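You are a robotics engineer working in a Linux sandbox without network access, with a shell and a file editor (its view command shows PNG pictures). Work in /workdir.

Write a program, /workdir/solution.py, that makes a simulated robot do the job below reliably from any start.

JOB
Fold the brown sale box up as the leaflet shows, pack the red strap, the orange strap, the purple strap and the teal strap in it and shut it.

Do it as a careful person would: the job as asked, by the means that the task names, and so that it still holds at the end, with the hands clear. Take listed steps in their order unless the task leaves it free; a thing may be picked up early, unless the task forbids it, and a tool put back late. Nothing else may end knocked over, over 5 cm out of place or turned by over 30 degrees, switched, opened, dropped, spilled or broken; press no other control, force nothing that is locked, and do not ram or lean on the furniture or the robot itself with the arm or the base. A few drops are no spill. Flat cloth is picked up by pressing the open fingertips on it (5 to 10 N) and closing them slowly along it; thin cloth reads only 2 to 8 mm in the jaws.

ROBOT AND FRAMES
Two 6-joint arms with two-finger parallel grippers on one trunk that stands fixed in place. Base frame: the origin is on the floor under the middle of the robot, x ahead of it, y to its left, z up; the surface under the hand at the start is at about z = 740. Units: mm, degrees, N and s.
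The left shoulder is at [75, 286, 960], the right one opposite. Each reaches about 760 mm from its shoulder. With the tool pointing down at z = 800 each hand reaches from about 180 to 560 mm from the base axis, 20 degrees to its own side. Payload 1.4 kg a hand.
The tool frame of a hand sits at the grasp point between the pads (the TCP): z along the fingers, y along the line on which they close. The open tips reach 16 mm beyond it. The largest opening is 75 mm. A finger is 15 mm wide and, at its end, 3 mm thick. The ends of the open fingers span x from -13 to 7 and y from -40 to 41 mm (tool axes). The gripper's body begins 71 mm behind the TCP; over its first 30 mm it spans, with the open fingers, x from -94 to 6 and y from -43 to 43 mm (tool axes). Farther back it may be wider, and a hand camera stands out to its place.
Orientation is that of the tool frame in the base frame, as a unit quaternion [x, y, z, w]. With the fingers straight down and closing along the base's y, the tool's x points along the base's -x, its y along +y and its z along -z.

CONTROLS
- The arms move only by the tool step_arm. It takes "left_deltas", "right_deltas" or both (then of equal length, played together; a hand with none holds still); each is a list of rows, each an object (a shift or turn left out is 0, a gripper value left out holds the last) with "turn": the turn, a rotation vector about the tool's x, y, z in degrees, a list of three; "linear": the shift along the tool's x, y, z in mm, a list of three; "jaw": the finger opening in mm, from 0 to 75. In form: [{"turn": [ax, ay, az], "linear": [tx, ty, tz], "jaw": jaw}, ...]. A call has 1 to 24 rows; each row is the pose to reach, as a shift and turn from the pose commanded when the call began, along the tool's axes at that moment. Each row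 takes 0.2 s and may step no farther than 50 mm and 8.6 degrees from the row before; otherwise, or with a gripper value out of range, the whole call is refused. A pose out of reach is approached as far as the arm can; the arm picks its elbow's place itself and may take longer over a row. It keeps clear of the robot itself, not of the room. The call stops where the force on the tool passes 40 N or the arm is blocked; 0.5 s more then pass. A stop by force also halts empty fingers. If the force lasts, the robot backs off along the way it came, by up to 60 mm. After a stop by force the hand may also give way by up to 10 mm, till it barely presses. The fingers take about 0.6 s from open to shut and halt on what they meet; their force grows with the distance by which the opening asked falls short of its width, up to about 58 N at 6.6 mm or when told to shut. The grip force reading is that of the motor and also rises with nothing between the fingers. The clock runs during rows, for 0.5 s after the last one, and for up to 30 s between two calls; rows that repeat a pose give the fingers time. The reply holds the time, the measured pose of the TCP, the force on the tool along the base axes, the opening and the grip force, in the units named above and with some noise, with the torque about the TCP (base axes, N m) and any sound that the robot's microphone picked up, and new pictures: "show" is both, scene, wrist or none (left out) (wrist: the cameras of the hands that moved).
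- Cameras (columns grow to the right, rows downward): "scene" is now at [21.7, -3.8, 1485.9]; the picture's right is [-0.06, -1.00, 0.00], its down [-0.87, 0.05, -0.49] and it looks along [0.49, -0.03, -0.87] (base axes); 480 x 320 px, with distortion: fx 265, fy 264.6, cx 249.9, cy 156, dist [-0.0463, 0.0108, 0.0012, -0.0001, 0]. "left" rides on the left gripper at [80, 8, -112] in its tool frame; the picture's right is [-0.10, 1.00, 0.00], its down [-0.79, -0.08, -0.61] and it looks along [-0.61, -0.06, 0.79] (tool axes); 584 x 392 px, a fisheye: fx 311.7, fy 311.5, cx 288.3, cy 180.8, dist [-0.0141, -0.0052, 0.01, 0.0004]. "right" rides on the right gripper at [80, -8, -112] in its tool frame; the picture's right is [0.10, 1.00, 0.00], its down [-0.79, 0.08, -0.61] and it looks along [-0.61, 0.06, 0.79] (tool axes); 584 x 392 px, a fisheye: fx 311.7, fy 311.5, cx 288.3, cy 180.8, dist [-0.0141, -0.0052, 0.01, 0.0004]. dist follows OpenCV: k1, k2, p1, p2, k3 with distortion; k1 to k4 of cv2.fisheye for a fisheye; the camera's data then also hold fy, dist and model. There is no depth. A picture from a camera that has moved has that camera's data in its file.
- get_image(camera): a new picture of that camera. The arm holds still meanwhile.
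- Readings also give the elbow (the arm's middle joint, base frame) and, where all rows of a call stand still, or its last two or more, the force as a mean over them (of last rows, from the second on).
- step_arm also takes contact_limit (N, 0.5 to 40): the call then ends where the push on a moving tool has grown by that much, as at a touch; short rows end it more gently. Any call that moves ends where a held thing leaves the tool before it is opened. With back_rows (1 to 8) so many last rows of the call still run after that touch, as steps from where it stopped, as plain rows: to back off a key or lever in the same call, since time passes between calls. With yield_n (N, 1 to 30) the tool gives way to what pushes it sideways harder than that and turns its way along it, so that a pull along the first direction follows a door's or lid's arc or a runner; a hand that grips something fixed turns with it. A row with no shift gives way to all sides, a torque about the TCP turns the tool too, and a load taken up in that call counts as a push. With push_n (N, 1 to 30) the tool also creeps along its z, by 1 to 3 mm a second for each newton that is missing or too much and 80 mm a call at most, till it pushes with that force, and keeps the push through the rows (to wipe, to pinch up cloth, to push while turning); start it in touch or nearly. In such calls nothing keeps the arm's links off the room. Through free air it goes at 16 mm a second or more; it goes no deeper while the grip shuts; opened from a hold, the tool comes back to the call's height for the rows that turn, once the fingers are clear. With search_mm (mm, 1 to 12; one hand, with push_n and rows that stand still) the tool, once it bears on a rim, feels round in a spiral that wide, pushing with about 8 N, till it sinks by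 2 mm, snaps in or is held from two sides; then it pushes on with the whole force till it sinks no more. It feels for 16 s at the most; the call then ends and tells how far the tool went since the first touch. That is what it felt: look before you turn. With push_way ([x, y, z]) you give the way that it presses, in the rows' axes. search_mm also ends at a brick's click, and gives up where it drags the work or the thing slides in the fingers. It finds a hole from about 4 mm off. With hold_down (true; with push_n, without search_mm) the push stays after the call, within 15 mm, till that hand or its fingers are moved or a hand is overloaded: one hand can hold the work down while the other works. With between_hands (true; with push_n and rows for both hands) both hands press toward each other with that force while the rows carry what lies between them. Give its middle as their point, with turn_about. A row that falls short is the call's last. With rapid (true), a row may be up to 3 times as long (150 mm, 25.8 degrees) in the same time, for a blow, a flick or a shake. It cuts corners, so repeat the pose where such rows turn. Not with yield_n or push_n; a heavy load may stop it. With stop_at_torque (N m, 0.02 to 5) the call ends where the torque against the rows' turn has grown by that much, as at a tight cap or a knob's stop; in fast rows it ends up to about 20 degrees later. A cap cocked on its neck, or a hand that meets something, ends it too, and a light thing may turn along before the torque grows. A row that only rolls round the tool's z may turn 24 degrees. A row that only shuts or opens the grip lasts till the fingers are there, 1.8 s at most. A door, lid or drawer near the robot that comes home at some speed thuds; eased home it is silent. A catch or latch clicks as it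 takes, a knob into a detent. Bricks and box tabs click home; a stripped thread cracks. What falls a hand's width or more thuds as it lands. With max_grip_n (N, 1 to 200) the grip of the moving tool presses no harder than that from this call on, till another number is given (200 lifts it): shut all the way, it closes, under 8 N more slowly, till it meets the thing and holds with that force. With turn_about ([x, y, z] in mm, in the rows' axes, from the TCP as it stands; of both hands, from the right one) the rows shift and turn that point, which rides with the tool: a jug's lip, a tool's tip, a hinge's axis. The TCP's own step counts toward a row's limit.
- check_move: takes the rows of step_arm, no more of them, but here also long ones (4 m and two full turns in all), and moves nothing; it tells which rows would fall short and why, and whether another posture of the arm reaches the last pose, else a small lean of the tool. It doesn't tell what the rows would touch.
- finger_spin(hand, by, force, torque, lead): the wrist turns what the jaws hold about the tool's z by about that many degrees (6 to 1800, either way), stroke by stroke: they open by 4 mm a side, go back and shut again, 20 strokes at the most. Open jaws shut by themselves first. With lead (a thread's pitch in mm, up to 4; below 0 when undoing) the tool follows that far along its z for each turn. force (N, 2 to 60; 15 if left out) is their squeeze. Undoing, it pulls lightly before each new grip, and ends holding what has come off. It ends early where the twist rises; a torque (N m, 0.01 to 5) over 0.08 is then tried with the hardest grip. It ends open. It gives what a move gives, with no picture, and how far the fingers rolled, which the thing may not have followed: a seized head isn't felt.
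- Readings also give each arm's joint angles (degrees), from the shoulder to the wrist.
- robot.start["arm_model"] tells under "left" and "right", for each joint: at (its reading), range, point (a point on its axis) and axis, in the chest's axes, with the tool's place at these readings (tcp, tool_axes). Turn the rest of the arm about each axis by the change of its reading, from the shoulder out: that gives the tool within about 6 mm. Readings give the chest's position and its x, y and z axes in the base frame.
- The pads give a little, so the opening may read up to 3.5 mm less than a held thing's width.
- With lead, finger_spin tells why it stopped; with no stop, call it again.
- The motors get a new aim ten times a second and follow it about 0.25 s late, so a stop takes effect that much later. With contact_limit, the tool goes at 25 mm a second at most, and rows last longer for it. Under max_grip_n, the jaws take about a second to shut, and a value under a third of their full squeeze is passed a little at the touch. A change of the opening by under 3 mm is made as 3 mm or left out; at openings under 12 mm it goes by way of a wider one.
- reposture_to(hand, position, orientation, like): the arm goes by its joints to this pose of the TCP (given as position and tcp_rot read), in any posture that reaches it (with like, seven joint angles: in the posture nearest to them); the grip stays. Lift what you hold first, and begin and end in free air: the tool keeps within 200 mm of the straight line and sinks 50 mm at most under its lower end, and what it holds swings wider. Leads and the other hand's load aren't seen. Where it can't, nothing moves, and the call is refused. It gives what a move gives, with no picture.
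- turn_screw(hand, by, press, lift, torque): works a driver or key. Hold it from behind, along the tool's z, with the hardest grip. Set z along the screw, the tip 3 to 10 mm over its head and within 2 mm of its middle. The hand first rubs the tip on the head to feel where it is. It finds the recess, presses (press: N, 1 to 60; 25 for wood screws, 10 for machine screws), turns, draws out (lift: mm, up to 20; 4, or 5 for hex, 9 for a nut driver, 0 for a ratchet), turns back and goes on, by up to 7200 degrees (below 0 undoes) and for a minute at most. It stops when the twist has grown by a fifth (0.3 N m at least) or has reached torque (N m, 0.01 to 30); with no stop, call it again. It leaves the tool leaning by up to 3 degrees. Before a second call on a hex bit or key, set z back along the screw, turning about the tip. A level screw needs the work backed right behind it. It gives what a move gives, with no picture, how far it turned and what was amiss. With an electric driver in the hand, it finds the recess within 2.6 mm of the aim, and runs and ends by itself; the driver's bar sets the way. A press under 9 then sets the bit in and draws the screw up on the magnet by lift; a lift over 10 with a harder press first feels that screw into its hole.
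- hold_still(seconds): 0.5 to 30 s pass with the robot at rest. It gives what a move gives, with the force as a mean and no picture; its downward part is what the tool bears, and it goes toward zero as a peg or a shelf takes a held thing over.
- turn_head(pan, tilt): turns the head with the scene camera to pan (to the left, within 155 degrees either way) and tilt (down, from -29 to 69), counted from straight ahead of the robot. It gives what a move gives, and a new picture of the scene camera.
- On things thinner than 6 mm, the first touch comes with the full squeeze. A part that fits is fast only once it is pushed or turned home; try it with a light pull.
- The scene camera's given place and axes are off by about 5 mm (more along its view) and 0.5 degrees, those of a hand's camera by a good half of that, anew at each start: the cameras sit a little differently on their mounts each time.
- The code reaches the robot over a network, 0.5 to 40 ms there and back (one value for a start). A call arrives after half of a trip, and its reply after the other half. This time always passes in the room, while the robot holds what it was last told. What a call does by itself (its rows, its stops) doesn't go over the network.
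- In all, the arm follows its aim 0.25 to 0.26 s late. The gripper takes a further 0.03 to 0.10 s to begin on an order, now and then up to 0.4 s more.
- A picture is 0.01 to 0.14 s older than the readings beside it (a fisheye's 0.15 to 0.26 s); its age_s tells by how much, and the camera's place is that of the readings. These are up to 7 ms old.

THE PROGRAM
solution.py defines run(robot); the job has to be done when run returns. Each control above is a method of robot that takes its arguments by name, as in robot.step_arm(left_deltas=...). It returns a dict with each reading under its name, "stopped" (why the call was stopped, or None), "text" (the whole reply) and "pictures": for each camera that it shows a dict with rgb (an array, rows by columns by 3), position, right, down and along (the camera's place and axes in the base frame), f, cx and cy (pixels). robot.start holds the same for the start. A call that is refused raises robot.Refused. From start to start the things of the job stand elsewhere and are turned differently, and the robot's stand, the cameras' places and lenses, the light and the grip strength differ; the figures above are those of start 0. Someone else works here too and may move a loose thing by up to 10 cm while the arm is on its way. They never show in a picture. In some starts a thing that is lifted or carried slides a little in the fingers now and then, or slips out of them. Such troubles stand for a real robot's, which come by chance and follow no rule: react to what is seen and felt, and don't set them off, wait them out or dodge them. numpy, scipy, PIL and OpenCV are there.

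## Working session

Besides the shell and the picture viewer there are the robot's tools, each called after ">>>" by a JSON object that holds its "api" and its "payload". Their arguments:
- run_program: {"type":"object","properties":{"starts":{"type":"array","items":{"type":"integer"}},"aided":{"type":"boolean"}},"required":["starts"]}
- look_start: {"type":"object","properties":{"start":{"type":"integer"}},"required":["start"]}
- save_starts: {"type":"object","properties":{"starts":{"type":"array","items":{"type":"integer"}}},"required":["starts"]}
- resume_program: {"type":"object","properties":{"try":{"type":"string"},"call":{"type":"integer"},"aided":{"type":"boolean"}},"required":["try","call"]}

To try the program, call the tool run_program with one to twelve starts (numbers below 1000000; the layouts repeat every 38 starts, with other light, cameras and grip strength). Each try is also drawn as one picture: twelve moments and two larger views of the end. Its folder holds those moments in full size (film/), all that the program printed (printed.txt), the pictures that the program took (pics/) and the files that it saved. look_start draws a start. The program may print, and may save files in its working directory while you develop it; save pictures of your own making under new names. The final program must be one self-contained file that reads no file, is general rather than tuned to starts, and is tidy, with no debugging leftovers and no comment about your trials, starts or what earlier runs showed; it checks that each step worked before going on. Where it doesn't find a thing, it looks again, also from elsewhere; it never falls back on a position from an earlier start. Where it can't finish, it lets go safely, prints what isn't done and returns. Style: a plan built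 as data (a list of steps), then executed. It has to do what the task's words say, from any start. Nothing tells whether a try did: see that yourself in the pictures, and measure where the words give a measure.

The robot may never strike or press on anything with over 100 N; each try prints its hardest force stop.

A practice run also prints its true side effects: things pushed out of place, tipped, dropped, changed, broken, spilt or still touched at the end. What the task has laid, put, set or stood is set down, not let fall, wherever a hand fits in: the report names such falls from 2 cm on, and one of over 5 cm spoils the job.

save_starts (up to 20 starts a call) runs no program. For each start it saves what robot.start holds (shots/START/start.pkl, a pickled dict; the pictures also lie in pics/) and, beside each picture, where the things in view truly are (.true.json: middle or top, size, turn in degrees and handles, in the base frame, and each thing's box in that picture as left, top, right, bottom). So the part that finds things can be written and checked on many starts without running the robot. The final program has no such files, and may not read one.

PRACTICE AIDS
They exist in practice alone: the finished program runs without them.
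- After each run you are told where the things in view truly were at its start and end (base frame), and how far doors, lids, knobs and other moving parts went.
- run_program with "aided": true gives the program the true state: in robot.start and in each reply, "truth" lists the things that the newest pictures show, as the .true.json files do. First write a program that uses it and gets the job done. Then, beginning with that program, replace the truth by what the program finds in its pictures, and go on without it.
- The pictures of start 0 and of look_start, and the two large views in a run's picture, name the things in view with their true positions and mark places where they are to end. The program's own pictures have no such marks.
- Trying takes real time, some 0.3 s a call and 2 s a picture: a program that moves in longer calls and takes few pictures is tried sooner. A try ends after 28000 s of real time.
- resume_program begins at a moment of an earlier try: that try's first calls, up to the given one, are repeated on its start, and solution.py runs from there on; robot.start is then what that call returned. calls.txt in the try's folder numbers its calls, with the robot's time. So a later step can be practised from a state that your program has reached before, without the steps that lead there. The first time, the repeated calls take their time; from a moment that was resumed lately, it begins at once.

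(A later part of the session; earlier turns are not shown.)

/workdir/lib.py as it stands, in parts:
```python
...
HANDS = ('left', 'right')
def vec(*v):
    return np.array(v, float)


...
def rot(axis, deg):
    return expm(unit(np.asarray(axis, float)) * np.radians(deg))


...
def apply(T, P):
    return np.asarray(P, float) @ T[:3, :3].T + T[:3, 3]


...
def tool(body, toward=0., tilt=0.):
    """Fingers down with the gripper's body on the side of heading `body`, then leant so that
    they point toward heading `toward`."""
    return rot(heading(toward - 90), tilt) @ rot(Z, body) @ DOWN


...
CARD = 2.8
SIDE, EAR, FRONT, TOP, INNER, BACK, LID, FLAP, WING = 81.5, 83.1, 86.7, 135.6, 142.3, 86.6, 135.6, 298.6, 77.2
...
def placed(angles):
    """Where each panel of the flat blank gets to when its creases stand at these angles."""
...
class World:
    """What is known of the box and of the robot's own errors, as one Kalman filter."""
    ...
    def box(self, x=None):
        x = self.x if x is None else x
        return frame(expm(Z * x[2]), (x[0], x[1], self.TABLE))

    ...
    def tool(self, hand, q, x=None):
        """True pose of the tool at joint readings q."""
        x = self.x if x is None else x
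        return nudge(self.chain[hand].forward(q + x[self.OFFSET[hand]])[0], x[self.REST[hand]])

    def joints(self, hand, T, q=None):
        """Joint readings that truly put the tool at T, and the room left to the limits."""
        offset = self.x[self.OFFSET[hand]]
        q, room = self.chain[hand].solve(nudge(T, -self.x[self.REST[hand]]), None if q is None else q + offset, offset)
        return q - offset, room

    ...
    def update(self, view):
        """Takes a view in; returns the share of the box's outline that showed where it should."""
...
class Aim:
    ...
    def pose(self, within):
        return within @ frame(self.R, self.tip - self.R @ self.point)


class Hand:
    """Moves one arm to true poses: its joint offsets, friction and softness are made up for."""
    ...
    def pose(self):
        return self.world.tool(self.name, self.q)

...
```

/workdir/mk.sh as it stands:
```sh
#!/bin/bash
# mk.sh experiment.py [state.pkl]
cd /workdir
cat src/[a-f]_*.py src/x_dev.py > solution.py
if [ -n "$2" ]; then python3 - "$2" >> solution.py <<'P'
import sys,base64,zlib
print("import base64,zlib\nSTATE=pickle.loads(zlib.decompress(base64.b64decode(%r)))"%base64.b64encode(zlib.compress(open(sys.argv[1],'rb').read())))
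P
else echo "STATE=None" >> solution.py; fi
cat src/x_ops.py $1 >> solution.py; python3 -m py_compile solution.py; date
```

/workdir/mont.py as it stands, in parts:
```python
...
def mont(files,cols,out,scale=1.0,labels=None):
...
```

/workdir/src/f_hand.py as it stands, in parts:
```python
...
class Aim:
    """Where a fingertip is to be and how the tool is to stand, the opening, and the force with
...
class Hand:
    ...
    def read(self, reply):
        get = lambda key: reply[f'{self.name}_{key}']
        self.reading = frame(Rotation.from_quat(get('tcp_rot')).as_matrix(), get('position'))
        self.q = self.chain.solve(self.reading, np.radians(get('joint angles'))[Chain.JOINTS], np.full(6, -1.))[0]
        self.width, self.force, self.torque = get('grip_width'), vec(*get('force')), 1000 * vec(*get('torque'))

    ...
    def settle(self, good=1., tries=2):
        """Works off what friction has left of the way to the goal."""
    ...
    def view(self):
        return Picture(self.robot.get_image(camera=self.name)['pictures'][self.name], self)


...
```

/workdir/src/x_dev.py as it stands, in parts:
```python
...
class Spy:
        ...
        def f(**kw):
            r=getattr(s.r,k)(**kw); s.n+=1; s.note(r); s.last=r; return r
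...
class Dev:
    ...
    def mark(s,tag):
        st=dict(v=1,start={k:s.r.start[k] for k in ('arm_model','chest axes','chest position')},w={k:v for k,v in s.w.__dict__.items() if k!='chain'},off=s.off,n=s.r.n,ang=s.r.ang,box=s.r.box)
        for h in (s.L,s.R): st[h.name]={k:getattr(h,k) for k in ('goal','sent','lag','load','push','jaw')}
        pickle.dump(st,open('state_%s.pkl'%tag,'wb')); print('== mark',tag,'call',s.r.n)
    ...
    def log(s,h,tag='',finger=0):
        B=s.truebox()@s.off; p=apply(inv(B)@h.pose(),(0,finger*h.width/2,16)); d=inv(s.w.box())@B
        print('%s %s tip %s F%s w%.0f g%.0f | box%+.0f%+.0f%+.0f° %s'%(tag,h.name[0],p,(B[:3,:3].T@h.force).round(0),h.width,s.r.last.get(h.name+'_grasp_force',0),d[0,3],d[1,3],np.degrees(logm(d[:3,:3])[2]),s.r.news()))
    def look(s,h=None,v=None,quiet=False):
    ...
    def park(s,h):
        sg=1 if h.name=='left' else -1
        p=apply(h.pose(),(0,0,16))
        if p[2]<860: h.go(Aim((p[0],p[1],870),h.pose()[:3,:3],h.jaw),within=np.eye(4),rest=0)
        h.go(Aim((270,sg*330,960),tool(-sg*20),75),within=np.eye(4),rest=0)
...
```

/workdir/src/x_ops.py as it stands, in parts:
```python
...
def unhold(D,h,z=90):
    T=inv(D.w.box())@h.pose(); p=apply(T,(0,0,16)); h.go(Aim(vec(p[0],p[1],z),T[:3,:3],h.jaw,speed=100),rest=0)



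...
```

```bash
cd /workdir && cat >> src/x_ops.py <<'E'

def press_at(D,h,p,R,force=12,jaw=75):
    p=vec(*p); h.go(Aim(p+70*Z,R,jaw)); D.look(h,quiet=True); h.go(Aim(p+6*Z,R,jaw,speed=100)); h.settle(1.5)
    h.go(Aim(p,R,jaw,speed=30),Aim(p,R,jaw,0,-force*Z),rest=1)
def raise_lid(D,h,top=48):
    def A(a,up,jaw,speed=100):
        T=placed(dict(back=a*.8,lid=a*.25))['lid']; return Aim(apply(T,(0,FLAP-1.5,14+up)),T[:3,:3]@tool(0),jaw,speed=speed)
    h.go(A(0,60,75,200)); D.look(h,quiet=True); h.go(A(0,40,36)); h.go(A(0,0,36)); h.go(A(0,0,0),rest=5,max_grip_n=15); D.log(h,'grasp')
    for a in (top/2,top): h.go(*[A(x,0,0) for x in np.linspace(a-top/2,a,4)[1:]],rest=2); D.log(h,'a%d'%a)
    h.go(*[A(x,0,0) for x in np.linspace(top,22,4)[1:]],A(22,0,40),rest=3); h.go(A(22,50,40)); D.log(h,'off')
def push_lid(D,h,Gs,r=135,first=False):
    def A(G,out=0,speed=100):
        T=placed(dict(back=min(G,90),lid=max(G-90,0)))['lid']
        return Aim(apply(T,(0,LID+r,-out)),tool(0,-90,np.interp(G,(45,90,160),(45,35,0))),0,-1,speed=speed)
    if first: h.go(Aim((0,390,170),tool(0,-90,30),0),Aim((0,345,45),tool(0,-90,45),0),rest=0)
    for G in Gs:
        h.go(*[A(g) for g in G],rest=2); D.log(h,'G%d'%G[-1])
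E
cat > e.py <<'E'
def go(D,L,R):
    press_at(D,R,(0,-30,CARD),tool(90,90,25),15,60); D.log(R,'hold')
    raise_lid(D,L); D.look(); D.mark('lifted')
    push_lid(D,L,((10,20,35),(50,65),(80,92),(98,),(80,60,40,25)),first=True); D.look(); D.mark('back')
E
./mk.sh e.py runs/064_start1/state_wings.pkl
```

```text
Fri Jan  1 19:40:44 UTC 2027
```

>>> {"api": "resume_program", "payload": {"try": "064_start1", "call": 628, "aided": true}}

```text
start 1: the program ran to its end; ended at 1197 s after 12 calls; force stops 0; side effects: sale box is still touched; sale box flap is still touched; picture: runs/065_start1/film.png
truly, at the start (base frame, mm): brown sale box middle [390.0, -96.0, 741.0], turned 1.0 degrees; red strap middle [642.0, 340.0, 750.0], turned 92.0 degrees; brown sale box inside top [390.0, -94.0, 743.0], turned 1.0 degrees; orange strap middle [520.0, 357.0, 750.0], turned -107.0 degrees; purple strap middle [430.0, -369.0, 750.0], turned 40.0 degrees; teal strap middle [517.0, -411.0, 750.0], turned 61.0 degrees; brown sale box left lid wing middle [289.0, 122.0, 741.0], turned to 0.0 degrees (shut 90.0, open 0.0); brown sale box lid middle [385.0, 121.0, 741.0], turned to 0.0 degrees (shut 90.0, open 0.0); brown sale box left back ear middle [282.0, 12.0, 741.0], turned to 0.0 degrees (shut 90.0, open 0.0); brown sale box back wall middle [387.0, 15.0, 741.0], turned to -0.0 degrees (shut 90.0, open 0.0); brown sale box left front ear middle [287.0, -211.0, 741.0], turned to -0.0 degrees (shut 90.0, open 0.0); brown sale box front wall middle [393.0, -207.0, 741.0], turned to -0.0 degrees (shut 90.0, open 0.0); brown sale box wall top middle [394.0, -235.0, 741.0], turned to -0.0 degrees (shut 90.0, open 0.0); brown sale box inner wall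 middle [395.0, -263.0, 741.0], turned to 0.0 degrees (shut 90.0, open 0.0); brown sale box lid flap middle [382.0, 222.0, 741.0], turned to 0.0 degrees (shut 90.0, open 0.0); brown sale box left side middle [284.0, -99.0, 741.0], turned to -0.0 degrees (shut 90.0, open 0.0)
truly, at the end (base frame, mm): brown sale box middle [393.0, -90.0, 741.0], turned 4.0 degrees; brown sale box inside top [393.0, -89.0, 743.0], turned 4.0 degrees; orange strap middle [520.0, 357.0, 750.0], turned -107.0 degrees; purple strap middle [430.0, -369.0, 750.0], turned 40.0 degrees; brown sale box lid flap middle [372.0, 180.0, 845.0], turned to 88.8 degrees (shut 90.0, open 0.0); brown sale box inner wall middle [400.0, -170.0, 767.0], turned to 91.4 degrees (shut 90.0, open 0.0); brown sale box front wall middle [400.0, -177.0, 766.0], turned to 89.4 degrees (shut 90.0, open 0.0); brown sale box wall top middle [400.0, -174.0, 791.0], turned to 87.8 degrees (shut 90.0, open 0.0); brown sale box right front ear middle [452.0, -169.0, 766.0], turned to 89.6 degrees (shut 90.0, open 0.0); brown sale box lid middle [377.0, 116.0, 791.0], turned to 12.1 degrees (shut 90.0, open 0.0); brown sale box left side middle [312.0, -97.0, 766.0], turned to 89.8 degrees (shut 90.0, open 0.0); brown sale box right side middle [475.0, -84.0, 766.0], turned to 90.0 degrees (shut 90.0, open 0.0); brown sale box left lid wing middle [301.0, 104.0, 809.0], turned to 88.8 degrees (shut 90.0, open 0.0); brown sale box right lid wing middle [453.0, 116.0, 809.0], turned to 94.7 degrees (shut 90.0, open 0.0); brown sale box left back ear middle [333.0, -10.0, 766.0], turned to 87.0 degrees (shut 90.0, open 0.0); brown sale box right back ear middle [441.0, -1.0, 766.0], turned to 86.5 degrees (shut 90.0, open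 0.0)
truly, parts that move: brown sale box left lid wing turns from 90 (shut) to 0 (open) degrees: 0 at the start, 0 to 88.8 on the way, 88.8 at the end; brown sale box lid turns from 90 (shut) to 0 (open) degrees: 0 at the start, 0 to 12.1 on the way, 12.1 at the end; brown sale box left back ear turns from 90 (shut) to 0 (open) degrees: 0 at the start, 0 to 87.1 on the way, 87 at the end; brown sale box back wall turns from 90 (shut) to 0 (open) degrees: -0 at the start, -0.1 to -0 on the way, 0 at the end; brown sale box left front ear turns from 90 (shut) to 0 (open) degrees: -0 at the start, -0 to -0 on the way, -0 at the end; brown sale box front wall turns from 90 (shut) to 0 (open) degrees: -0 at the start, -0 to 89.4 on the way, 89.4 at the end; brown sale box wall top turns from 90 (shut) to 0 (open) degrees: -0 at the start, -0 to 87.8 on the way, 87.8 at the end; brown sale box inner wall turns from 90 (shut) to 0 (open) degrees: 0 at the start, 0 to 91.4 on the way, 91.4 at the end
hold r tip [ -3.2 -26.2   4.7] F[ 0.  1. 17.] w60 g0 | box+0+0+0° W- 89 BE- 87 FE- 90 F 89 T 88 I 91 FL 94 S- 90 FE+ 90 S+ 90 W+ 95 BE+ 86
grasp l tip [ -3.5 299.1  10.4] F[-0.  1.  0.] w2 g19 | box+0+0-0° FL 90
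a24 l tip [ -4.1 277.3  97.2] F[-1.  4. -1.] w2 g18 | box+0+0-0° L 12 FL 89
TROUBLE the left hand does not reach that far
```

```bash
cd /workdir && cat src/[a-f]_*.py > lib.py && cat > off.py <<'E'
from lib import *
import pickle
np.set_printoptions(precision=1,suppress=True,linewidth=200)
def load(p='runs/064_start1/state_wings.pkl'):
    st=pickle.load(open(p,'rb')); w=World(st['start']); w.__dict__.update(st['w']); hs=[]
    for n in HANDS:
        h=Hand.__new__(Hand); h.world,h.name,h.chain=w,n,w.chain[n]; hs.append(h)
    return w,hs[0],hs[1]
E
cat > t9.py <<'E'
from off import *
w,L,R=load()
print(np.degrees(L.chain.limits))
for h in (L,R):
  for lean in (-30,-15,0,15,30,45):
    out=[]
    for a in (0,15,25,35,48,60,75,90):
        T=placed(dict(back=a*.8,lid=a*.25))['lid']; A=Aim(apply(T,(0,FLAP-1.5,14)),T[:3,:3]@tool(0,0,lean),0)
        q,room=w.joints(h.name,A.pose(w.box())); out.append('%.0f'%room)
        if a==48: qq=np.degrees(q)
    print(h.name,lean,out,qq)
E
python3 t9.py
```

```text
[[-148.  173.]
 [ -88.  118.]
 [  14.  175.]
 [ -88.   88.]
 [   2.  178.]
 [-118.  118.]]
left -30 ['6', '-10', '-28', '-593', '-620', '-690', '-722', '-788'] [ 29.9   9.8 125.4 401.4 105.1  59.3]
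left -15 ['28', '11', '-5', '-27', '-625', '-672', '-728', '-761'] [ 33.3  -4.9 164.1 349.1 114.   63.6]
left 0 ['49', '29', '13', '-6', '-113', '-610', '-678', '-702'] [ 39.3  83.7  14.  137.9 124.7  55.7]
left 15 ['53', '47', '31', '11', '-21', '-594', '-571', '-603'] [ 43.3  60.1  44.8 108.7 133.9  54. ]
left 30 ['36', '49', '50', '31', '1', '-41', '-419', '-457'] [ 47.7  45.5  71.2  86.9 143.6  49.1]
left 45 ['22', '33', '42', '34', '25', '-8', '-160', '-300'] [ 51.7  33.4  93.6  62.1 152.9  38.6]
right -30 ['-121', '-117', '-162', '-50', '-32', '-23', '-45', '-135'] [35.9 84.6 14.  91.7 32.9 23.9]
right -15 ['-95', '-170', '-99', '-11', '29', '25', '9', '-7'] [36.4 60.1 47.  59.2 39.6 33. ]
right 0 ['-60', '-79', '-2', '42', '48', '35', '20', '-8'] [37.6 42.4 78.9 27.3 49.7 46.5]
right 15 ['-39', '9', '46', '64', '61', '49', '35', '-2'] [40.2 32.1 97.7  6.1 63.  55.2]
right 30 ['-11', '47', '62', '61', '57', '50', '32', '-5'] [ 44.8  25.3 111.8 -10.7  79.3  61. ]
right 45 ['30', '58', '61', '58', '54', '42', '23', '-9'] [ 50.9  22.9 121.1 -24.6  97.8  64.3]
```

```bash
cd /workdir && sed -i 's/T\[:3,:3\]@tool(0),jaw,speed=speed)/T[:3,:3]@tool(0,0,30),jaw,speed=speed)/; s/def raise_lid(D,h,top=48)/def raise_lid(D,h,top=44)/' src/x_ops.py && ./mk.sh e.py runs/064_start1/state_wings.pkl
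```

```text
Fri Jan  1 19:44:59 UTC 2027
```

>>> {"api": "resume_program", "payload": {"try": "064_start1", "call": 628, "aided": true}}

```text
start 1: the program ran to its end; ended at 1217 s after 22 calls; force stops 0; side effects: sale box is still touched; picture: runs/066_start1/film.png
truly, at the start (base frame, mm): brown sale box middle [390.0, -96.0, 741.0], turned 1.0 degrees; red strap middle [642.0, 340.0, 750.0], turned 92.0 degrees; brown sale box inside top [390.0, -94.0, 743.0], turned 1.0 degrees; orange strap middle [520.0, 357.0, 750.0], turned -107.0 degrees; purple strap middle [430.0, -369.0, 750.0], turned 40.0 degrees; teal strap middle [517.0, -411.0, 750.0], turned 61.0 degrees; brown sale box left lid wing middle [289.0, 122.0, 741.0], turned to 0.0 degrees (shut 90.0, open 0.0); brown sale box lid middle [385.0, 121.0, 741.0], turned to 0.0 degrees (shut 90.0, open 0.0); brown sale box left back ear middle [282.0, 12.0, 741.0], turned to 0.0 degrees (shut 90.0, open 0.0); brown sale box back wall middle [387.0, 15.0, 741.0], turned to -0.0 degrees (shut 90.0, open 0.0); brown sale box left front ear middle [287.0, -211.0, 741.0], turned to -0.0 degrees (shut 90.0, open 0.0); brown sale box front wall middle [393.0, -207.0, 741.0], turned to -0.0 degrees (shut 90.0, open 0.0); brown sale box wall top middle [394.0, -235.0, 741.0], turned to -0.0 degrees (shut 90.0, open 0.0); brown sale box inner wall middle [395.0, -263.0, 741.0], turned to 0.0 degrees (shut 90.0, open 0.0); brown sale box lid flap middle [382.0, 222.0, 741.0], turned to 0.0 degrees (shut 90.0, open 0.0); brown sale box left side middle [284.0, -99.0, 741.0], turned to -0.0 degrees (shut 90.0, open 0.0)
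truly, at the end (base frame, mm): brown sale box middle [394.0, -90.0, 741.0], turned 4.0 degrees; red strap middle [642.0, 340.0, 750.0], turned 92.0 degrees; orange strap middle [520.0, 357.0, 750.0], turned -107.0 degrees; purple strap middle [430.0, -369.0, 750.0], turned 40.0 degrees; teal strap middle [517.0, -411.0, 750.0], turned 61.0 degrees; brown sale box inner wall middle [400.0, -170.0, 767.0], turned to 91.4 degrees (shut 90.0, open 0.0); brown sale box front wall middle [400.0, -177.0, 766.0], turned to 89.4 degrees (shut 90.0, open 0.0); brown sale box lid flap middle [371.0, 204.0, 776.0], turned to 94.4 degrees (shut 90.0, open 0.0); brown sale box wall top middle [400.0, -174.0, 791.0], turned to 87.8 degrees (shut 90.0, open 0.0); brown sale box right front ear middle [452.0, -169.0, 766.0], turned to 89.6 degrees (shut 90.0, open 0.0); brown sale box left side middle [312.0, -97.0, 766.0], turned to 89.8 degrees (shut 90.0, open 0.0); brown sale box right side middle [475.0, -84.0, 766.0], turned to 90.0 degrees (shut 90.0, open 0.0); brown sale box lid middle [377.0, 126.0, 751.0], turned to -1.6 degrees (shut 90.0, open 0.0); brown sale box left lid wing middle [299.0, 122.0, 770.0], turned to 88.8 degrees (shut 90.0, open 0.0); brown sale box right lid wing middle [452.0, 134.0, 770.0], turned to 94.7 degrees (shut 90.0, open 0.0); brown sale box left back ear middle [333.0, -10.0, 766.0], turned to 87.0 degrees (shut 90.0, open 0.0)
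truly, parts that move: brown sale box left lid wing turns from 90 (shut) to 0 (open) degrees: 0 at the start, 0 to 88.8 on the way, 88.8 at the end; brown sale box lid turns from 90 (shut) to 0 (open) degrees: 0 at the start, -2.5 to 13.8 on the way, -1.6 at the end; brown sale box left back ear turns from 90 (shut) to 0 (open) degrees: 0 at the start, 0 to 87 on the way, 87 at the end; brown sale box back wall turns from 90 (shut) to 0 (open) degrees: -0 at the start, -0 to 5.1 on the way, 5.1 at the end; brown sale box left front ear turns from 90 (shut) to 0 (open) degrees: -0 at the start, -0 to -0 on the way, -0 at the end; brown sale box front wall turns from 90 (shut) to 0 (open) degrees: -0 at the start, -0 to 89.4 on the way, 89.4 at the end; brown sale box wall top turns from 90 (shut) to 0 (open) degrees: -0 at the start, -0 to 87.8 on the way, 87.8 at the end; brown sale box inner wall turns from 90 (shut) to 0 (open) degrees: 0 at the start, 0 to 91.4 on the way, 91.4 at the end
hold r tip [ -1.8 -26.3   5. ] F[ 2.  1. 17.] w60 g0 | box+0+0+0° W- 89 BE- 87 FE- 90 F 89 T 88 I 91 FL 94 S- 90 FE+ 90 S+ 90 W+ 95 BE+ 86
grasp l tip [  2.2 298.5  15.4] F[-1.  1.  2.] w2 g18 | box+0+0+0° FL 90
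a22 l tip [  2.  278.9  89.5] F[-3.  4. -1.] w2 g19 | box+0+0+0° L 10
a44 l tip [  1.3 231.3 156.9] F[-3.  4. -1.] w2 g19 | box+0+0+0° L 14 FL 92
off l tip [  6.4 256.6 139.1] F[ 0.  0. -2.] w40 g0 | box+0+0+0° L -2 B 4
  look None 0.84 box [402.2 -89.5] 4.3 err [-9.2  0.2] -0.3 
== mark lifted call 643
G35 l tip [  1.8 237.2 105.1] F[ 0.  1. -1.] w0 g46 | box+1-0+0° FL 94
G65 l tip [  0.1 166.3 170.1] F[-1.  1. -1.] w0 g46 | box+1-0+0° 
G92 l tip [ -0.8  82.3 183.4] F[-4.  3. -2.] w0 g46 | box+1-0+0° 
G98 l tip [ -0.5  67.5 182.3] F[-3.  3. -1.] w0 g46 | box+1-0+0° 
G25 l tip [ -2.4 253.7  76.7] F[-0. -2.  2.] w0 g46 | box+1-0+0° 
  look None 0.90 box [402.1 -90.1] 4.2 err [-8.1  0.7] -0.2 
== mark back call 650
```

```bash
cd /workdir && cat > t9.py <<'E'
from off import *
w,L,R=load()
for h in (L,R):
 for s in (-1,1):
  for az in (-90,90):
   for t in (0,15,30,45):
    out=[]
    for a in (0,30,60,75,90):
        T=placed(dict(back=a,lid=0))['lid']; A=Aim(apply(T,(s*WING,225,14)),tool(az,90,t),0)
        q,room=w.joints(h.name,A.pose(w.box())); out.append('%.0f'%max(room,-99))
    print(h.name,s,az,t,out)
E
python3 t9.py
cat >> src/x_ops.py <<'E'
def raise_lid(D,h,s=1,top=92,t1=25):
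    def A(a,up,jaw,speed=100):
        T=placed(dict(back=a,lid=0))['lid']; R=tool(-90,90,np.interp(a,(0,90),(-15,t1)))
        return Aim(apply(T,(s*(WING-.5),215,24))+R[:,2]*(12-up),R,jaw,speed=speed)
    h.go(A(0,60,75,200)); D.look(h,quiet=True); h.go(A(0,40,36)); h.go(A(0,0,36)); h.go(A(0,0,0),rest=5,max_grip_n=8); D.log(h,'grasp')
    a0=0
    for a in (30,60,80,top): h.go(*[A(x,0,0) for x in np.linspace(a0,a,4)[1:]],rest=2); D.look(quiet=True); D.log(h,'a%d'%a); a0=a
    h.go(*[A(x,0,0) for x in np.linspace(top,45,4)[1:]],A(45,0,40),rest=3); h.go(A(45,60,40)); D.log(h,'off')
E
cat > e.py <<'E'
def go(D,L,R):
    press_at(D,R,(0,-30,CARD),tool(90,90,25),15,60); D.log(R,'hold')
    raise_lid(D,L); D.park(L); unhold(D,R); D.park(R); D.look(); D.mark('back')
E
./mk.sh e.py runs/064_start1/state_wings.pkl
```

```text
left -1 -90 0 ['54', '39', '25', '19', '14']
left -1 -90 15 ['40', '25', '9', '1', '-11']
left -1 -90 30 ['25', '10', '-9', '-30', '-99']
left -1 -90 45 ['7', '-7', '-45', '-99', '-99']
left -1 90 0 ['-4', '-8', '-16', '-21', '-24']
left -1 90 15 ['-12', '-16', '-23', '-26', '-29']
left -1 90 30 ['-22', '-25', '-30', '-33', '-35']
left -1 90 45 ['-32', '-34', '-38', '-40', '-99']
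left 1 -90 0 ['36', '22', '2', '-66', '-99']
left 1 -90 15 ['22', '6', '-99', '-99', '-99']
left 1 -90 30 ['2', '-54', '-99', '-99', '-99']
left 1 -90 45 ['-99', '-99', '-99', '-99', '-99']
left 1 90 0 ['7', '4', '-3', '-6', '-10']
left 1 90 15 ['1', '-2', '-8', '-21', '-99']
left 1 90 30 ['-8', '-11', '-82', '-99', '-99']
left 1 90 45 ['-19', '-50', '-99', '-99', '-99']
right -1 -90 0 ['-25', '-23', '-18', '-15', '-10']
right -1 -90 15 ['-23', '-21', '-15', '-11', '-6']
right -1 -90 30 ['-22', '-20', '-13', '-8', '-2']
right -1 -90 45 ['-25', '-22', '-14', '-8', '-0']
right -1 90 0 ['-1', '8', '13', '16', '20']
right -1 90 15 ['42', '35', '33', '33', '35']
right -1 90 30 ['67', '58', '51', '49', '49']
right -1 90 45 ['60', '59', '55', '53', '50']
right 1 -90 0 ['-34', '-29', '-13', '-3', '1']
right 1 -90 15 ['-10', '-8', '-3', '1', '5']
right 1 -90 30 ['-10', '-7', '-1', '3', '8']
right 1 -90 45 ['-12', '-9', '-2', '3', '9']
right 1 90 0 ['-60', '-73', '-39', '-98', '-22']
right 1 90 15 ['-32', '-31', '-16', '-7', '7']
right 1 90 30 ['-3', '-1', '23', '24', '26']
right 1 90 45 ['43', '46', '45', '43', '41']
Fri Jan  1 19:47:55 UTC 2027
```

```bash
cd /workdir && python3 - <<'E'
s=open('src/x_ops.py').read()
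a=s.rindex('def raise_lid')
s=s[:a]+'''def raise_lid(D,h,s=-1,top=68,t1=10):
    def A(a,up,jaw,speed=100):
        T=placed(dict(back=a,lid=0))['lid']; R=tool(-90,90,np.interp(a,(0,top),(-15,t1)))
        return Aim(apply(T,(s*(WING-.5),240,26))+R[:,2]*(12-up),R,jaw,speed=speed)
    h.go(A(0,60,75,200)); D.look(h,quiet=True); h.go(A(0,40,36)); h.go(A(0,0,36)); h.go(A(0,0,0),rest=5,max_grip_n=8); D.log(h,'grasp')
    a0=0
    for a in (35,top): h.go(*[A(x,0,0) for x in np.linspace(a0,a,4)[1:]],rest=2); D.look(quiet=True); D.log(h,'a%d'%a); a0=a
    h.go(*[A(x,0,0) for x in np.linspace(top,28,4)[1:]],A(28,0,40),rest=3); h.go(A(28,60,40)); D.log(h,'off')
'''
s=s.replace("Aim((0,390,170),tool(0,-90,30),0),Aim((0,345,45),tool(0,-90,45),0)","Aim((0,340,200),tool(0,-90,20),0),Aim((0,335,45),tool(0,-90,45),0)")
open('src/x_ops.py','w').write(s)
E
cat > e.py <<'E'
def go(D,L,R):
    press_at(D,R,(0,-30,CARD),tool(90,90,25),15,60); D.log(R,'hold')
    raise_lid(D,L); D.look(); D.mark('lifted')
    push_lid(D,L,((12,20,35),(50,65),(80,92),(98,),(80,60,40,25)),first=True,r=150); D.look(); D.mark('back')
    unhold(D,R,120); press_at(D,R,(0,-82.5,53),tool(90,90,38),12); D.log(R,'hold')
    push_lid(D,L,((35,50,65,80,92),(105,120),(135,145)),r=140); D.look(); D.mark('half')
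E
./mk.sh e.py runs/064_start1/state_wings.pkl
```

```text
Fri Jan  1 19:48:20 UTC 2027
```

>>> {"api": "resume_program", "payload": {"try": "064_start1", "call": 628, "aided": true}}

```text
start 1: the program ran to its end; ended at 1235 s after 34 calls; force stops 0; side effects: sale box roll is still touched; sale box lid is still touched; picture: runs/067_start1/film.png
truly, at the start (base frame, mm): brown sale box middle [390.0, -96.0, 741.0], turned 1.0 degrees; red strap middle [642.0, 340.0, 750.0], turned 92.0 degrees; brown sale box inside top [390.0, -94.0, 743.0], turned 1.0 degrees; orange strap middle [520.0, 357.0, 750.0], turned -107.0 degrees; purple strap middle [430.0, -369.0, 750.0], turned 40.0 degrees; teal strap middle [517.0, -411.0, 750.0], turned 61.0 degrees; brown sale box left lid wing middle [289.0, 122.0, 741.0], turned to 0.0 degrees (shut 90.0, open 0.0); brown sale box lid middle [385.0, 121.0, 741.0], turned to 0.0 degrees (shut 90.0, open 0.0); brown sale box left back ear middle [282.0, 12.0, 741.0], turned to 0.0 degrees (shut 90.0, open 0.0); brown sale box back wall middle [387.0, 15.0, 741.0], turned to -0.0 degrees (shut 90.0, open 0.0); brown sale box left front ear middle [287.0, -211.0, 741.0], turned to -0.0 degrees (shut 90.0, open 0.0); brown sale box front wall middle [393.0, -207.0, 741.0], turned to -0.0 degrees (shut 90.0, open 0.0); brown sale box wall top middle [394.0, -235.0, 741.0], turned to -0.0 degrees (shut 90.0, open 0.0); brown sale box inner wall middle [395.0, -263.0, 741.0], turned to 0.0 degrees (shut 90.0, open 0.0); brown sale box lid flap middle [382.0, 222.0, 741.0], turned to 0.0 degrees (shut 90.0, open 0.0); brown sale box left side middle [284.0, -99.0, 741.0], turned to -0.0 degrees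 (shut 90.0, open 0.0)
truly, at the end (base frame, mm): brown sale box middle [391.0, -91.0, 742.0], turned 4.0 degrees; red strap middle [642.0, 340.0, 750.0], turned 92.0 degrees; brown sale box inside top [390.0, -90.0, 743.0], turned 4.0 degrees; purple strap middle [430.0, -369.0, 750.0], turned 40.0 degrees; teal strap middle [517.0, -411.0, 750.0], turned 61.0 degrees; brown sale box wall top middle [397.0, -174.0, 791.0], turned to 87.8 degrees (shut 90.0, open 0.0); brown sale box lid flap middle [391.0, -101.0, 922.0], turned to 94.0 degrees (shut 90.0, open 0.0); brown sale box front wall middle [397.0, -178.0, 766.0], turned to 89.6 degrees (shut 90.0, open 0.0); brown sale box inner wall middle [396.0, -171.0, 767.0], turned to 91.4 degrees (shut 90.0, open 0.0); brown sale box lid middle [387.0, -45.0, 862.0], turned to 28.6 degrees (shut 90.0, open 0.0); brown sale box right lid wing middle [464.0, -58.0, 856.0], turned to 94.6 degrees (shut 90.0, open 0.0); brown sale box left lid wing middle [311.0, -69.0, 856.0], turned to 89.3 degrees (shut 90.0, open 0.0); brown sale box right side middle [472.0, -85.0, 766.0], turned to 90.0 degrees (shut 90.0, open 0.0); brown sale box left side middle [309.0, -97.0, 766.0], turned to 89.8 degrees (shut 90.0, open 0.0); brown sale box back wall middle [384.0, -5.0, 766.0], turned to 90.5 degrees (shut 90.0, open 0.0); brown sale box right back ear middle [438.0, -4.0, 766.0], turned to 90.0 degrees (shut 90.0, open 0.0)
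truly, parts that move: brown sale box left lid wing turns from 90 (shut) to 0 (open) degrees: 0 at the start, 0 to 90.9 on the way, 89.3 at the end; brown sale box lid turns from 90 (shut) to 0 (open) degrees: 0 at the start, -1 to 28.6 on the way, 28.6 at the end; brown sale box left back ear turns from 90 (shut) to 0 (open) degrees: 0 at the start, 0 to 90 on the way, 90 at the end; brown sale box back wall turns from 90 (shut) to 0 (open) degrees: -0 at the start, -0 to 90.5 on the way, 90.5 at the end; brown sale box left front ear turns from 90 (shut) to 0 (open) degrees: -0 at the start, -0 to -0 on the way, -0 at the end; brown sale box front wall turns from 90 (shut) to 0 (open) degrees: -0 at the start, -0 to 89.6 on the way, 89.6 at the end; brown sale box wall top turns from 90 (shut) to 0 (open) degrees: -0 at the start, -0 to 87.8 on the way, 87.8 at the end; brown sale box inner wall turns from 90 (shut) to 0 (open) degrees: 0 at the start, 0 to 91.4 on the way, 91.4 at the end
hold r tip [ -2.6 -26.6   4.7] F[ 1.  1. 17.] w60 g0 | box+0-0-0° W- 89 BE- 87 FE- 90 F 89 T 88 I 91 FL 94 S- 90 FE+ 90 S+ 90 W+ 95 BE+ 86
grasp l tip [-75.  233.5  13.2] F[0. 1. 0.] w3 g10 | box+0+0+1° W- 90
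a35 l tip [-76.1 198.8  92.2] F[-1.  3. -3.] w3 g0 | box+0+0-0° L 5 B 31
a68 l tip [-76.8 136.1 136.6] F[-3.  6. -5.] w3 g0 | box-0+0-0° W- 91 L 4 B 62 BE+ 88
off l tip [-75.9 209.8 144. ] F[-1. -0. -2.] w40 g0 | box-0+0-0° W- 89 L -1 B 18
  look None 0.84 box [401.4 -89.8] 4.6 err [-8.3  0.4] 0.4 
== mark lifted call 646
G35 l tip [  1.6 252.  114.6] F[-1. -0. -2.] w0 g34 | box+0+0+0° L 2 B 34
G65 l tip [  1.  172.9 177.9] F[ 0.  1. -1.] w0 g34 | box+0+0+0° L 8 B 58
G92 l tip [  0.8  86.  197. ] F[-3.  4. -1.] w0 g35 | box+0+0+0° L 10 BE- 89 B 83 BE+ 89
G98 l tip [  0.9  68.4 196.7] F[-4.  4. -1.] w0 g35 | box+0+0+0° B 89
G25 l tip [ -0.  266.5  83.3] F[ 0. -1.  1.] w0 g34 | box+0+0+0° L -0 BE- 88 B 33 BE+ 87
  look None 0.90 box [401.4 -90.9] 4.6 err [-8.3  1.6] 0.4 
== mark back call 653
hold r tip [ -0.8 -80.7  55.7] F[ 0. -1. 16.] w75 g0 | box+0+0-0° 
G92 l tip [  0.5  85.5 187.1] F[-3.  3. -1.] w0 g35 | box+0+0-0° L 7 BE- 89 B 86 BE+ 89
G120 l tip [  1.6  23.5 170.9] F[-4.  5. -0.] w0 g35 | box+0+0-0° L 29 B 90
TROUBLE the left hand does not reach that far
```

```bash
cd /workdir && cat > t9.py <<'E'
from off import *
w,L,R=load()
for lean in (0,15,30):
  for tend in (0,15,30):
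    out=[]
    for G in (12,35,60,90,120,140,160,180):
        T=placed(dict(back=min(G,90),lid=max(G-90,0)))['lid']
        A=Aim(apply(T,(0,LID+140,0)),rot(-X,np.interp(G,(45,90,160),(45,35,tend)))@tool(0,0,lean),0,-1)
        q,room=w.joints('left',A.pose(w.box())); out.append('%.0f'%max(room,-99))
    print(lean,tend,out)
E
python3 t9.py
python3 - <<'E'
s=open('/workdir/src/x_ops.py').read()
s=s.replace("tool(0,-90,np.interp(G,(45,90,160),(45,35,0))),0,-1,speed=speed)","rot(-X,np.interp(G,(45,90,160),(45,35,22)))@tool(0,0,10),0,-1,speed=speed)")
open('/workdir/src/x_ops.py','w').write(s)
E
cat > e.py <<'E'
def go(D,L,R):
    unhold(D,R,120); press_at(D,R,(0,-82.5,53),tool(90,90,38),12); D.log(R,'hold')
    push_lid(D,L,((35,50,65,80,92),(105,120),(135,142)),r=140); D.look(); D.mark('half')
    R.go(Aim((0,-100,70),tool(90,90,38),75),Aim((0,-170,90),tool(90,90,38),75))
    for G in (150,157,162,166,170,174,178,181):
        push_lid(D,L,((G,),),r=140)
        if G in (162,170): R.view()
    R.view()
    L.go(Aim((0,-53,120),tool(0,-90,22),0,-1,speed=60)); D.look(); D.log(L,'off')
    D.r.hold_still(seconds=10); D.look()
E
./mk.sh e.py runs/067_start1/state_back.pkl
```

```text
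0 0 ['43', '43', '45', '39', '18', '-73', '-99', '-99']
0 15 ['43', '43', '45', '39', '29', '20', '-29', '-19']
0 30 ['43', '43', '45', '39', '39', '40', '43', '47']
15 0 ['44', '46', '55', '58', '38', '21', '-87', '-75']
15 15 ['44', '46', '55', '58', '48', '41', '35', '41']
15 30 ['44', '46', '55', '58', '57', '59', '62', '61']
30 0 ['26', '29', '39', '58', '55', '41', '22', '26']
30 15 ['26', '29', '39', '58', '63', '58', '53', '60']
30 30 ['26', '29', '39', '58', '61', '59', '58', '57']
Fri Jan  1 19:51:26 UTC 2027
```

>>> {"api": "resume_program", "payload": {"try": "067_start1", "call": 653, "aided": true}}

```text
start 1: the program ran to its end; ended at 1260 s after 26 calls; force stops 0; side effects: sale box lid is still touched; picture: runs/068_start1/film.png
truly, at the start (base frame, mm): brown sale box middle [390.0, -96.0, 741.0], turned 1.0 degrees; red strap middle [642.0, 340.0, 750.0], turned 92.0 degrees; brown sale box inside top [390.0, -94.0, 743.0], turned 1.0 degrees; orange strap middle [520.0, 357.0, 750.0], turned -107.0 degrees; purple strap middle [430.0, -369.0, 750.0], turned 40.0 degrees; teal strap middle [517.0, -411.0, 750.0], turned 61.0 degrees; brown sale box left lid wing middle [289.0, 122.0, 741.0], turned to 0.0 degrees (shut 90.0, open 0.0); brown sale box lid middle [385.0, 121.0, 741.0], turned to 0.0 degrees (shut 90.0, open 0.0); brown sale box left back ear middle [282.0, 12.0, 741.0], turned to 0.0 degrees (shut 90.0, open 0.0); brown sale box back wall middle [387.0, 15.0, 741.0], turned to -0.0 degrees (shut 90.0, open 0.0); brown sale box left front ear middle [287.0, -211.0, 741.0], turned to -0.0 degrees (shut 90.0, open 0.0); brown sale box front wall middle [393.0, -207.0, 741.0], turned to -0.0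 degrees (shut 90.0, open 0.0); brown sale box wall top middle [394.0, -235.0, 741.0], turned to -0.0 degrees (shut 90.0, open 0.0); brown sale box inner wall middle [395.0, -263.0, 741.0], turned to 0.0 degrees (shut 90.0, open 0.0); brown sale box lid flap middle [382.0, 222.0, 741.0], turned to 0.0 degrees (shut 90.0, open 0.0); brown sale box left side middle [284.0, -99.0, 741.0], turned to -0.0 degrees (shut 90.0, open 0.0)
truly, at the end (base frame, mm): brown sale box middle [401.0, -141.0, 741.0], turned 2.0 degrees; red strap middle [642.0, 340.0, 750.0], turned 92.0 degrees; brown sale box inside top [401.0, -139.0, 743.0], turned 2.0 degrees; orange strap middle [520.0, 357.0, 750.0], turned -107.0 degrees; purple strap middle [430.0, -369.0, 750.0], turned 40.0 degrees; teal strap middle [517.0, -411.0, 750.0], turned 61.0 degrees; brown sale box lid middle [400.0, -114.0, 837.0], turned to 62.4 degrees (shut 90.0, open 0.0); brown sale box lid flap middle [402.0, -191.0, 867.0], turned to 93.0 degrees (shut 90.0, open 0.0); brown sale box wall top middle [403.0, -224.0, 791.0], turned to 87.8 degrees (shut 90.0, open 0.0); brown sale box front wall middle [404.0, -228.0, 766.0], turned to 89.4 degrees (shut 90.0, open 0.0); brown sale box inner wall middle [403.0, -220.0, 767.0], turned to 91.3 degrees (shut 90.0, open 0.0); brown sale box right lid wing middle [476.0, -126.0, 824.0], turned to 94.6 degrees (shut 90.0, open 0.0); brown sale box left lid wing middle [323.0, -130.0, 823.0], turned to 89.2 degrees (shut 90.0, open 0.0); brown sale box right side middle [482.0, -138.0, 766.0], turned to 90.0 degrees (shut 90.0, open 0.0); brown sale box left side middle [319.0, -143.0, 766.0], turned to 89.8 degrees (shut 90.0, open 0.0); brown sale box back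 wall middle [398.0, -51.0, 766.0], turned to 82.4 degrees (shut 90.0, open 0.0)
truly, parts that move: brown sale box left lid wing turns from 90 (shut) to 0 (open) degrees: 0 at the start, 0 to 90.9 on the way, 89.2 at the end; brown sale box lid turns from 90 (shut) to 0 (open) degrees: 0 at the start, -1 to 75.3 on the way, 62.4 at the end; brown sale box left back ear turns from 90 (shut) to 0 (open) degrees: 0 at the start, 0 to 90 on the way, 89.1 at the end; brown sale box back wall turns from 90 (shut) to 0 (open) degrees: -0 at the start, -0 to 90.5 on the way, 82.4 at the end; brown sale box left front ear turns from 90 (shut) to 0 (open) degrees: -0 at the start, -0 to -0 on the way, -0 at the end; brown sale box front wall turns from 90 (shut) to 0 (open) degrees: -0 at the start, -0 to 90.5 on the way, 89.4 at the end; brown sale box wall top turns from 90 (shut) to 0 (open) degrees: -0 at the start, -0 to 87.8 on the way, 87.8 at the end; brown sale box inner wall turns from 90 (shut) to 0 (open) degrees: 0 at the start, 0 to 91.4 on the way, 91.3 at the end
hold r tip [ -1.6 -78.   55.7] F[-0. -0. 16.] w75 g0 | box+0+0+0° W- 89 BE- 88 B 32 FE- 90 F 90 T 88 I 91 FL 94 S- 90 FE+ 90 S+ 90 W+ 95 BE+ 87
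G92 l tip [  7.5  86.6 187.1] F[-3.  3. -1.] w0 g35 | box+0+0+0° L 7 B 86
G120 l tip [  8.1  22.7 171.1] F[-3.  5. -1.] w0 g35 | box+0+0+0° L 29 B 90
G142 l tip [  7.9 -17.8 138.1] F[-3.  5.  0.] w0 g34 | box+0+0+0° L 52
  look None 0.91 box [399.2 -90.7] 3.3 err [-8.2  0.1] 0.7 
== mark half call 663
G150 l tip [  9.4 -24.3 125.4] F[-4.  4. -1.] w0 g35 | box-3-9-0° L 58
G157 l tip [  7.8 -31.8 110.6] F[-4.  4.  1.] w0 g35 | box-2-9-0° L 65
G162 l tip [  8.5 -35.9  99. ] F[-4.  4.  1.] w0 g35 | box-2-10-0° L 71
G166 l tip [  8.2 -37.5  92.9] F[0. 1. 3.] w0 g34 | box+0-12-0° L 74 BE- 90
G170 l tip [  8.4 -37.9  88.5] F[-1.  3.  5.] w0 g34 | box+0-13-0° L 75
G174 l tip [  8.4 -38.   88.5] F[-1.  3.  6.] w0 g34 | box+4-19-1° 
G178 l tip [  8.6 -37.4  88.1] F[-1.  3.  9.] w0 g35 | box+7-25-1° 
G181 l tip [  8.7 -36.6  88. ] F[ 0.  1. 10.] w0 g34 | box+12-32-3° 
  look None 0.96 box [ 409.3 -141.2] 1.4 err [-8.3  0.4] 0.6 L 62 BE- 89 B 82 FL 93
off l tip [ -4.6  -5.4 128.6] F[-2.  0.  2.] w0 g0 | box+0+0+0° 
  look None 0.96 box [ 409.4 -141. ] 1.3 err [-8.4  0.2] 0.7
```

```bash
cd /workdir && ls runs/068_start1/pics runs/068_start1/film; cat mont.py; python3 - <<'E'
import cv2,glob
from mont import mont
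fs=sorted(glob.glob('runs/068_start1/pics/*right.png'))[-3:]+sorted(glob.glob('runs/068_start1/film/*'))[-1:]
mont([cv2.resize(cv2.convertScaleAbs(cv2.imread(f),alpha=1.4),(584,392)) for f in fs],2,'v/a.png',1.1,[f[-18:] for f in fs])
E
```

```text
runs/068_start1/film:
00_1176s.png
01_1176s.png
02_1220s.png
03_1220s.png
04_1235s.png
05_1235s.png
06_1249s.png
07_1249s.png
08_1260s.png
09_1260s.png
10_1260s.png
11_1260s.png

runs/068_start1/pics:
728_scene.json
728_scene.png
731_right.json
731_right.png
738_scene.json
738_scene.png
743_right.json
743_right.png
746_right.json
746_right.png
750_right.json
750_right.png
752_scene.json
752_scene.png
754_scene.json
754_scene.png
import sys,cv2,numpy as np
def mont(files,cols,out,scale=1.0,labels=None):
    ims=[cv2.imread(f) if isinstance(f,str) else f for f in files]
    ims=[cv2.resize(i,None,fx=scale,fy=scale,interpolation=cv2.INTER_CUBIC if scale>1 else cv2.INTER_AREA) for i in ims]
    h=max(i.shape[0] for i in ims); w=max(i.shape[1] for i in ims)
    rows=(len(ims)+cols-1)//cols
    M=np.zeros((rows*h,cols*w,3),np.uint8)
    for k,i in enumerate(ims):
        if labels: cv2.putText(i,str(labels[k]),(4,16),0,0.55,(0,255,255),2)
        M[k//cols*h:k//cols*h+i.shape[0],k%cols*w:k%cols*w+i.shape[1]]=i
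    cv2.imwrite(out,M)
if __name__=='__main__':
    out,cols,scale=sys.argv[1],int(sys.argv[2]),float(sys.argv[3])
    fs=sys.argv[4:]
    mont(fs,cols,out,scale,[f.split('/')[-1][:-4] for f in fs])
```

View /workdir/v/a.png

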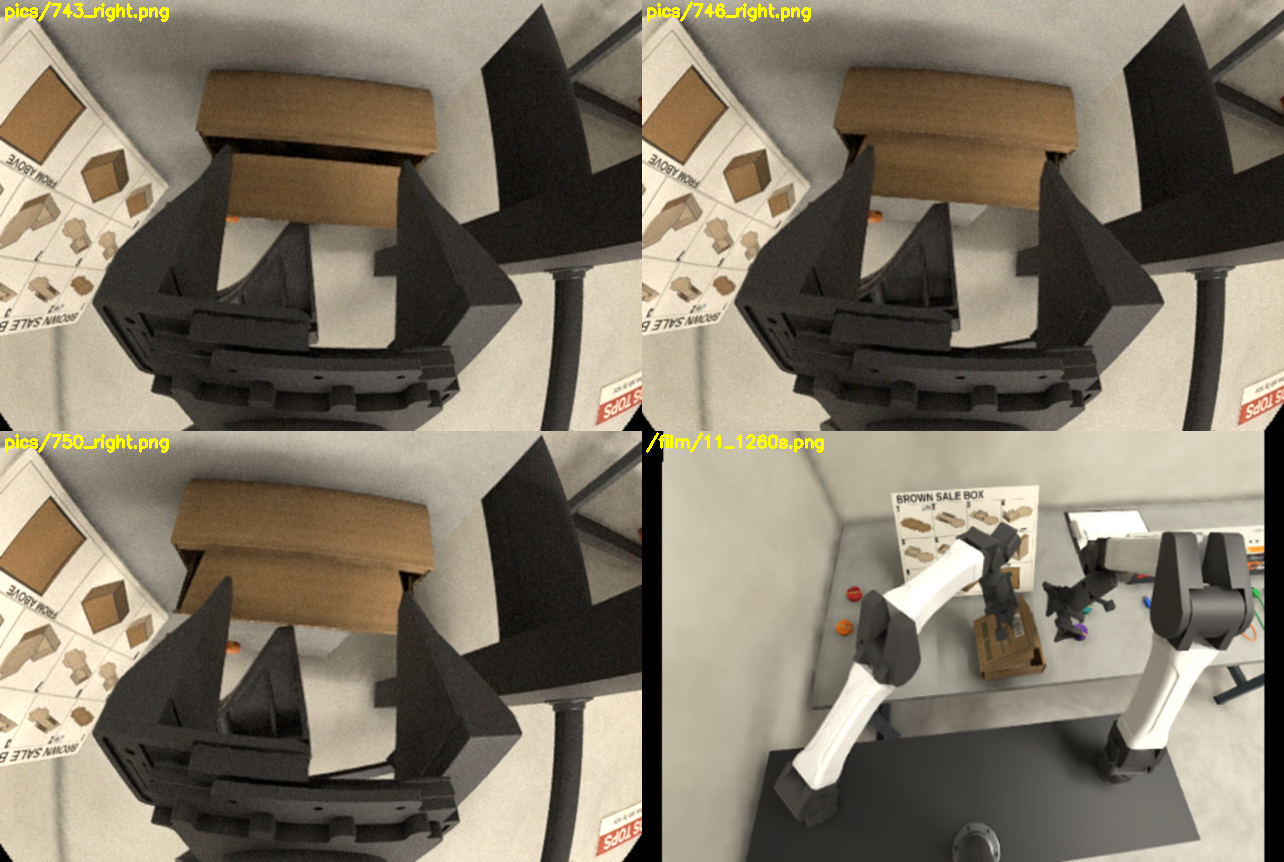

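```bash
cd /workdir && cat > e.py <<'E'
def go(D,L,R):
    for G in (152,160,164,168,172):
        push_lid(D,L,((G,),),r=140)
        if G in (164,172): R.view()
    D.log(R,'holder'); D.mark('tucked')
    R.go(Aim((0,-88,58),tool(90,90,38),75,speed=50),Aim((0,-130,75),tool(90,90,38),75))
    for G in (176,180):
        push_lid(D,L,((G,),),r=140)
    Rr=rot(-X,22)@tool(0,0,10)
    for F in (5,10,18):
        L.go(Aim((0,-53,52),Rr,0,-1,-F*Z)); D.log(L,'F%d'%F)
    R.view()
    L.go(Aim((0,-53,60),Rr,0,-1,speed=30)); D.log(L,'off')
    L.go(Aim((0,-53,150),Rr,0,-1,speed=60)); D.look(); D.log(L,'off'); R.view()
    D.r.hold_still(seconds=10); D.look()
E
./mk.sh e.py runs/068_start1/state_half.pkl
```

```text
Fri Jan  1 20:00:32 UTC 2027
```

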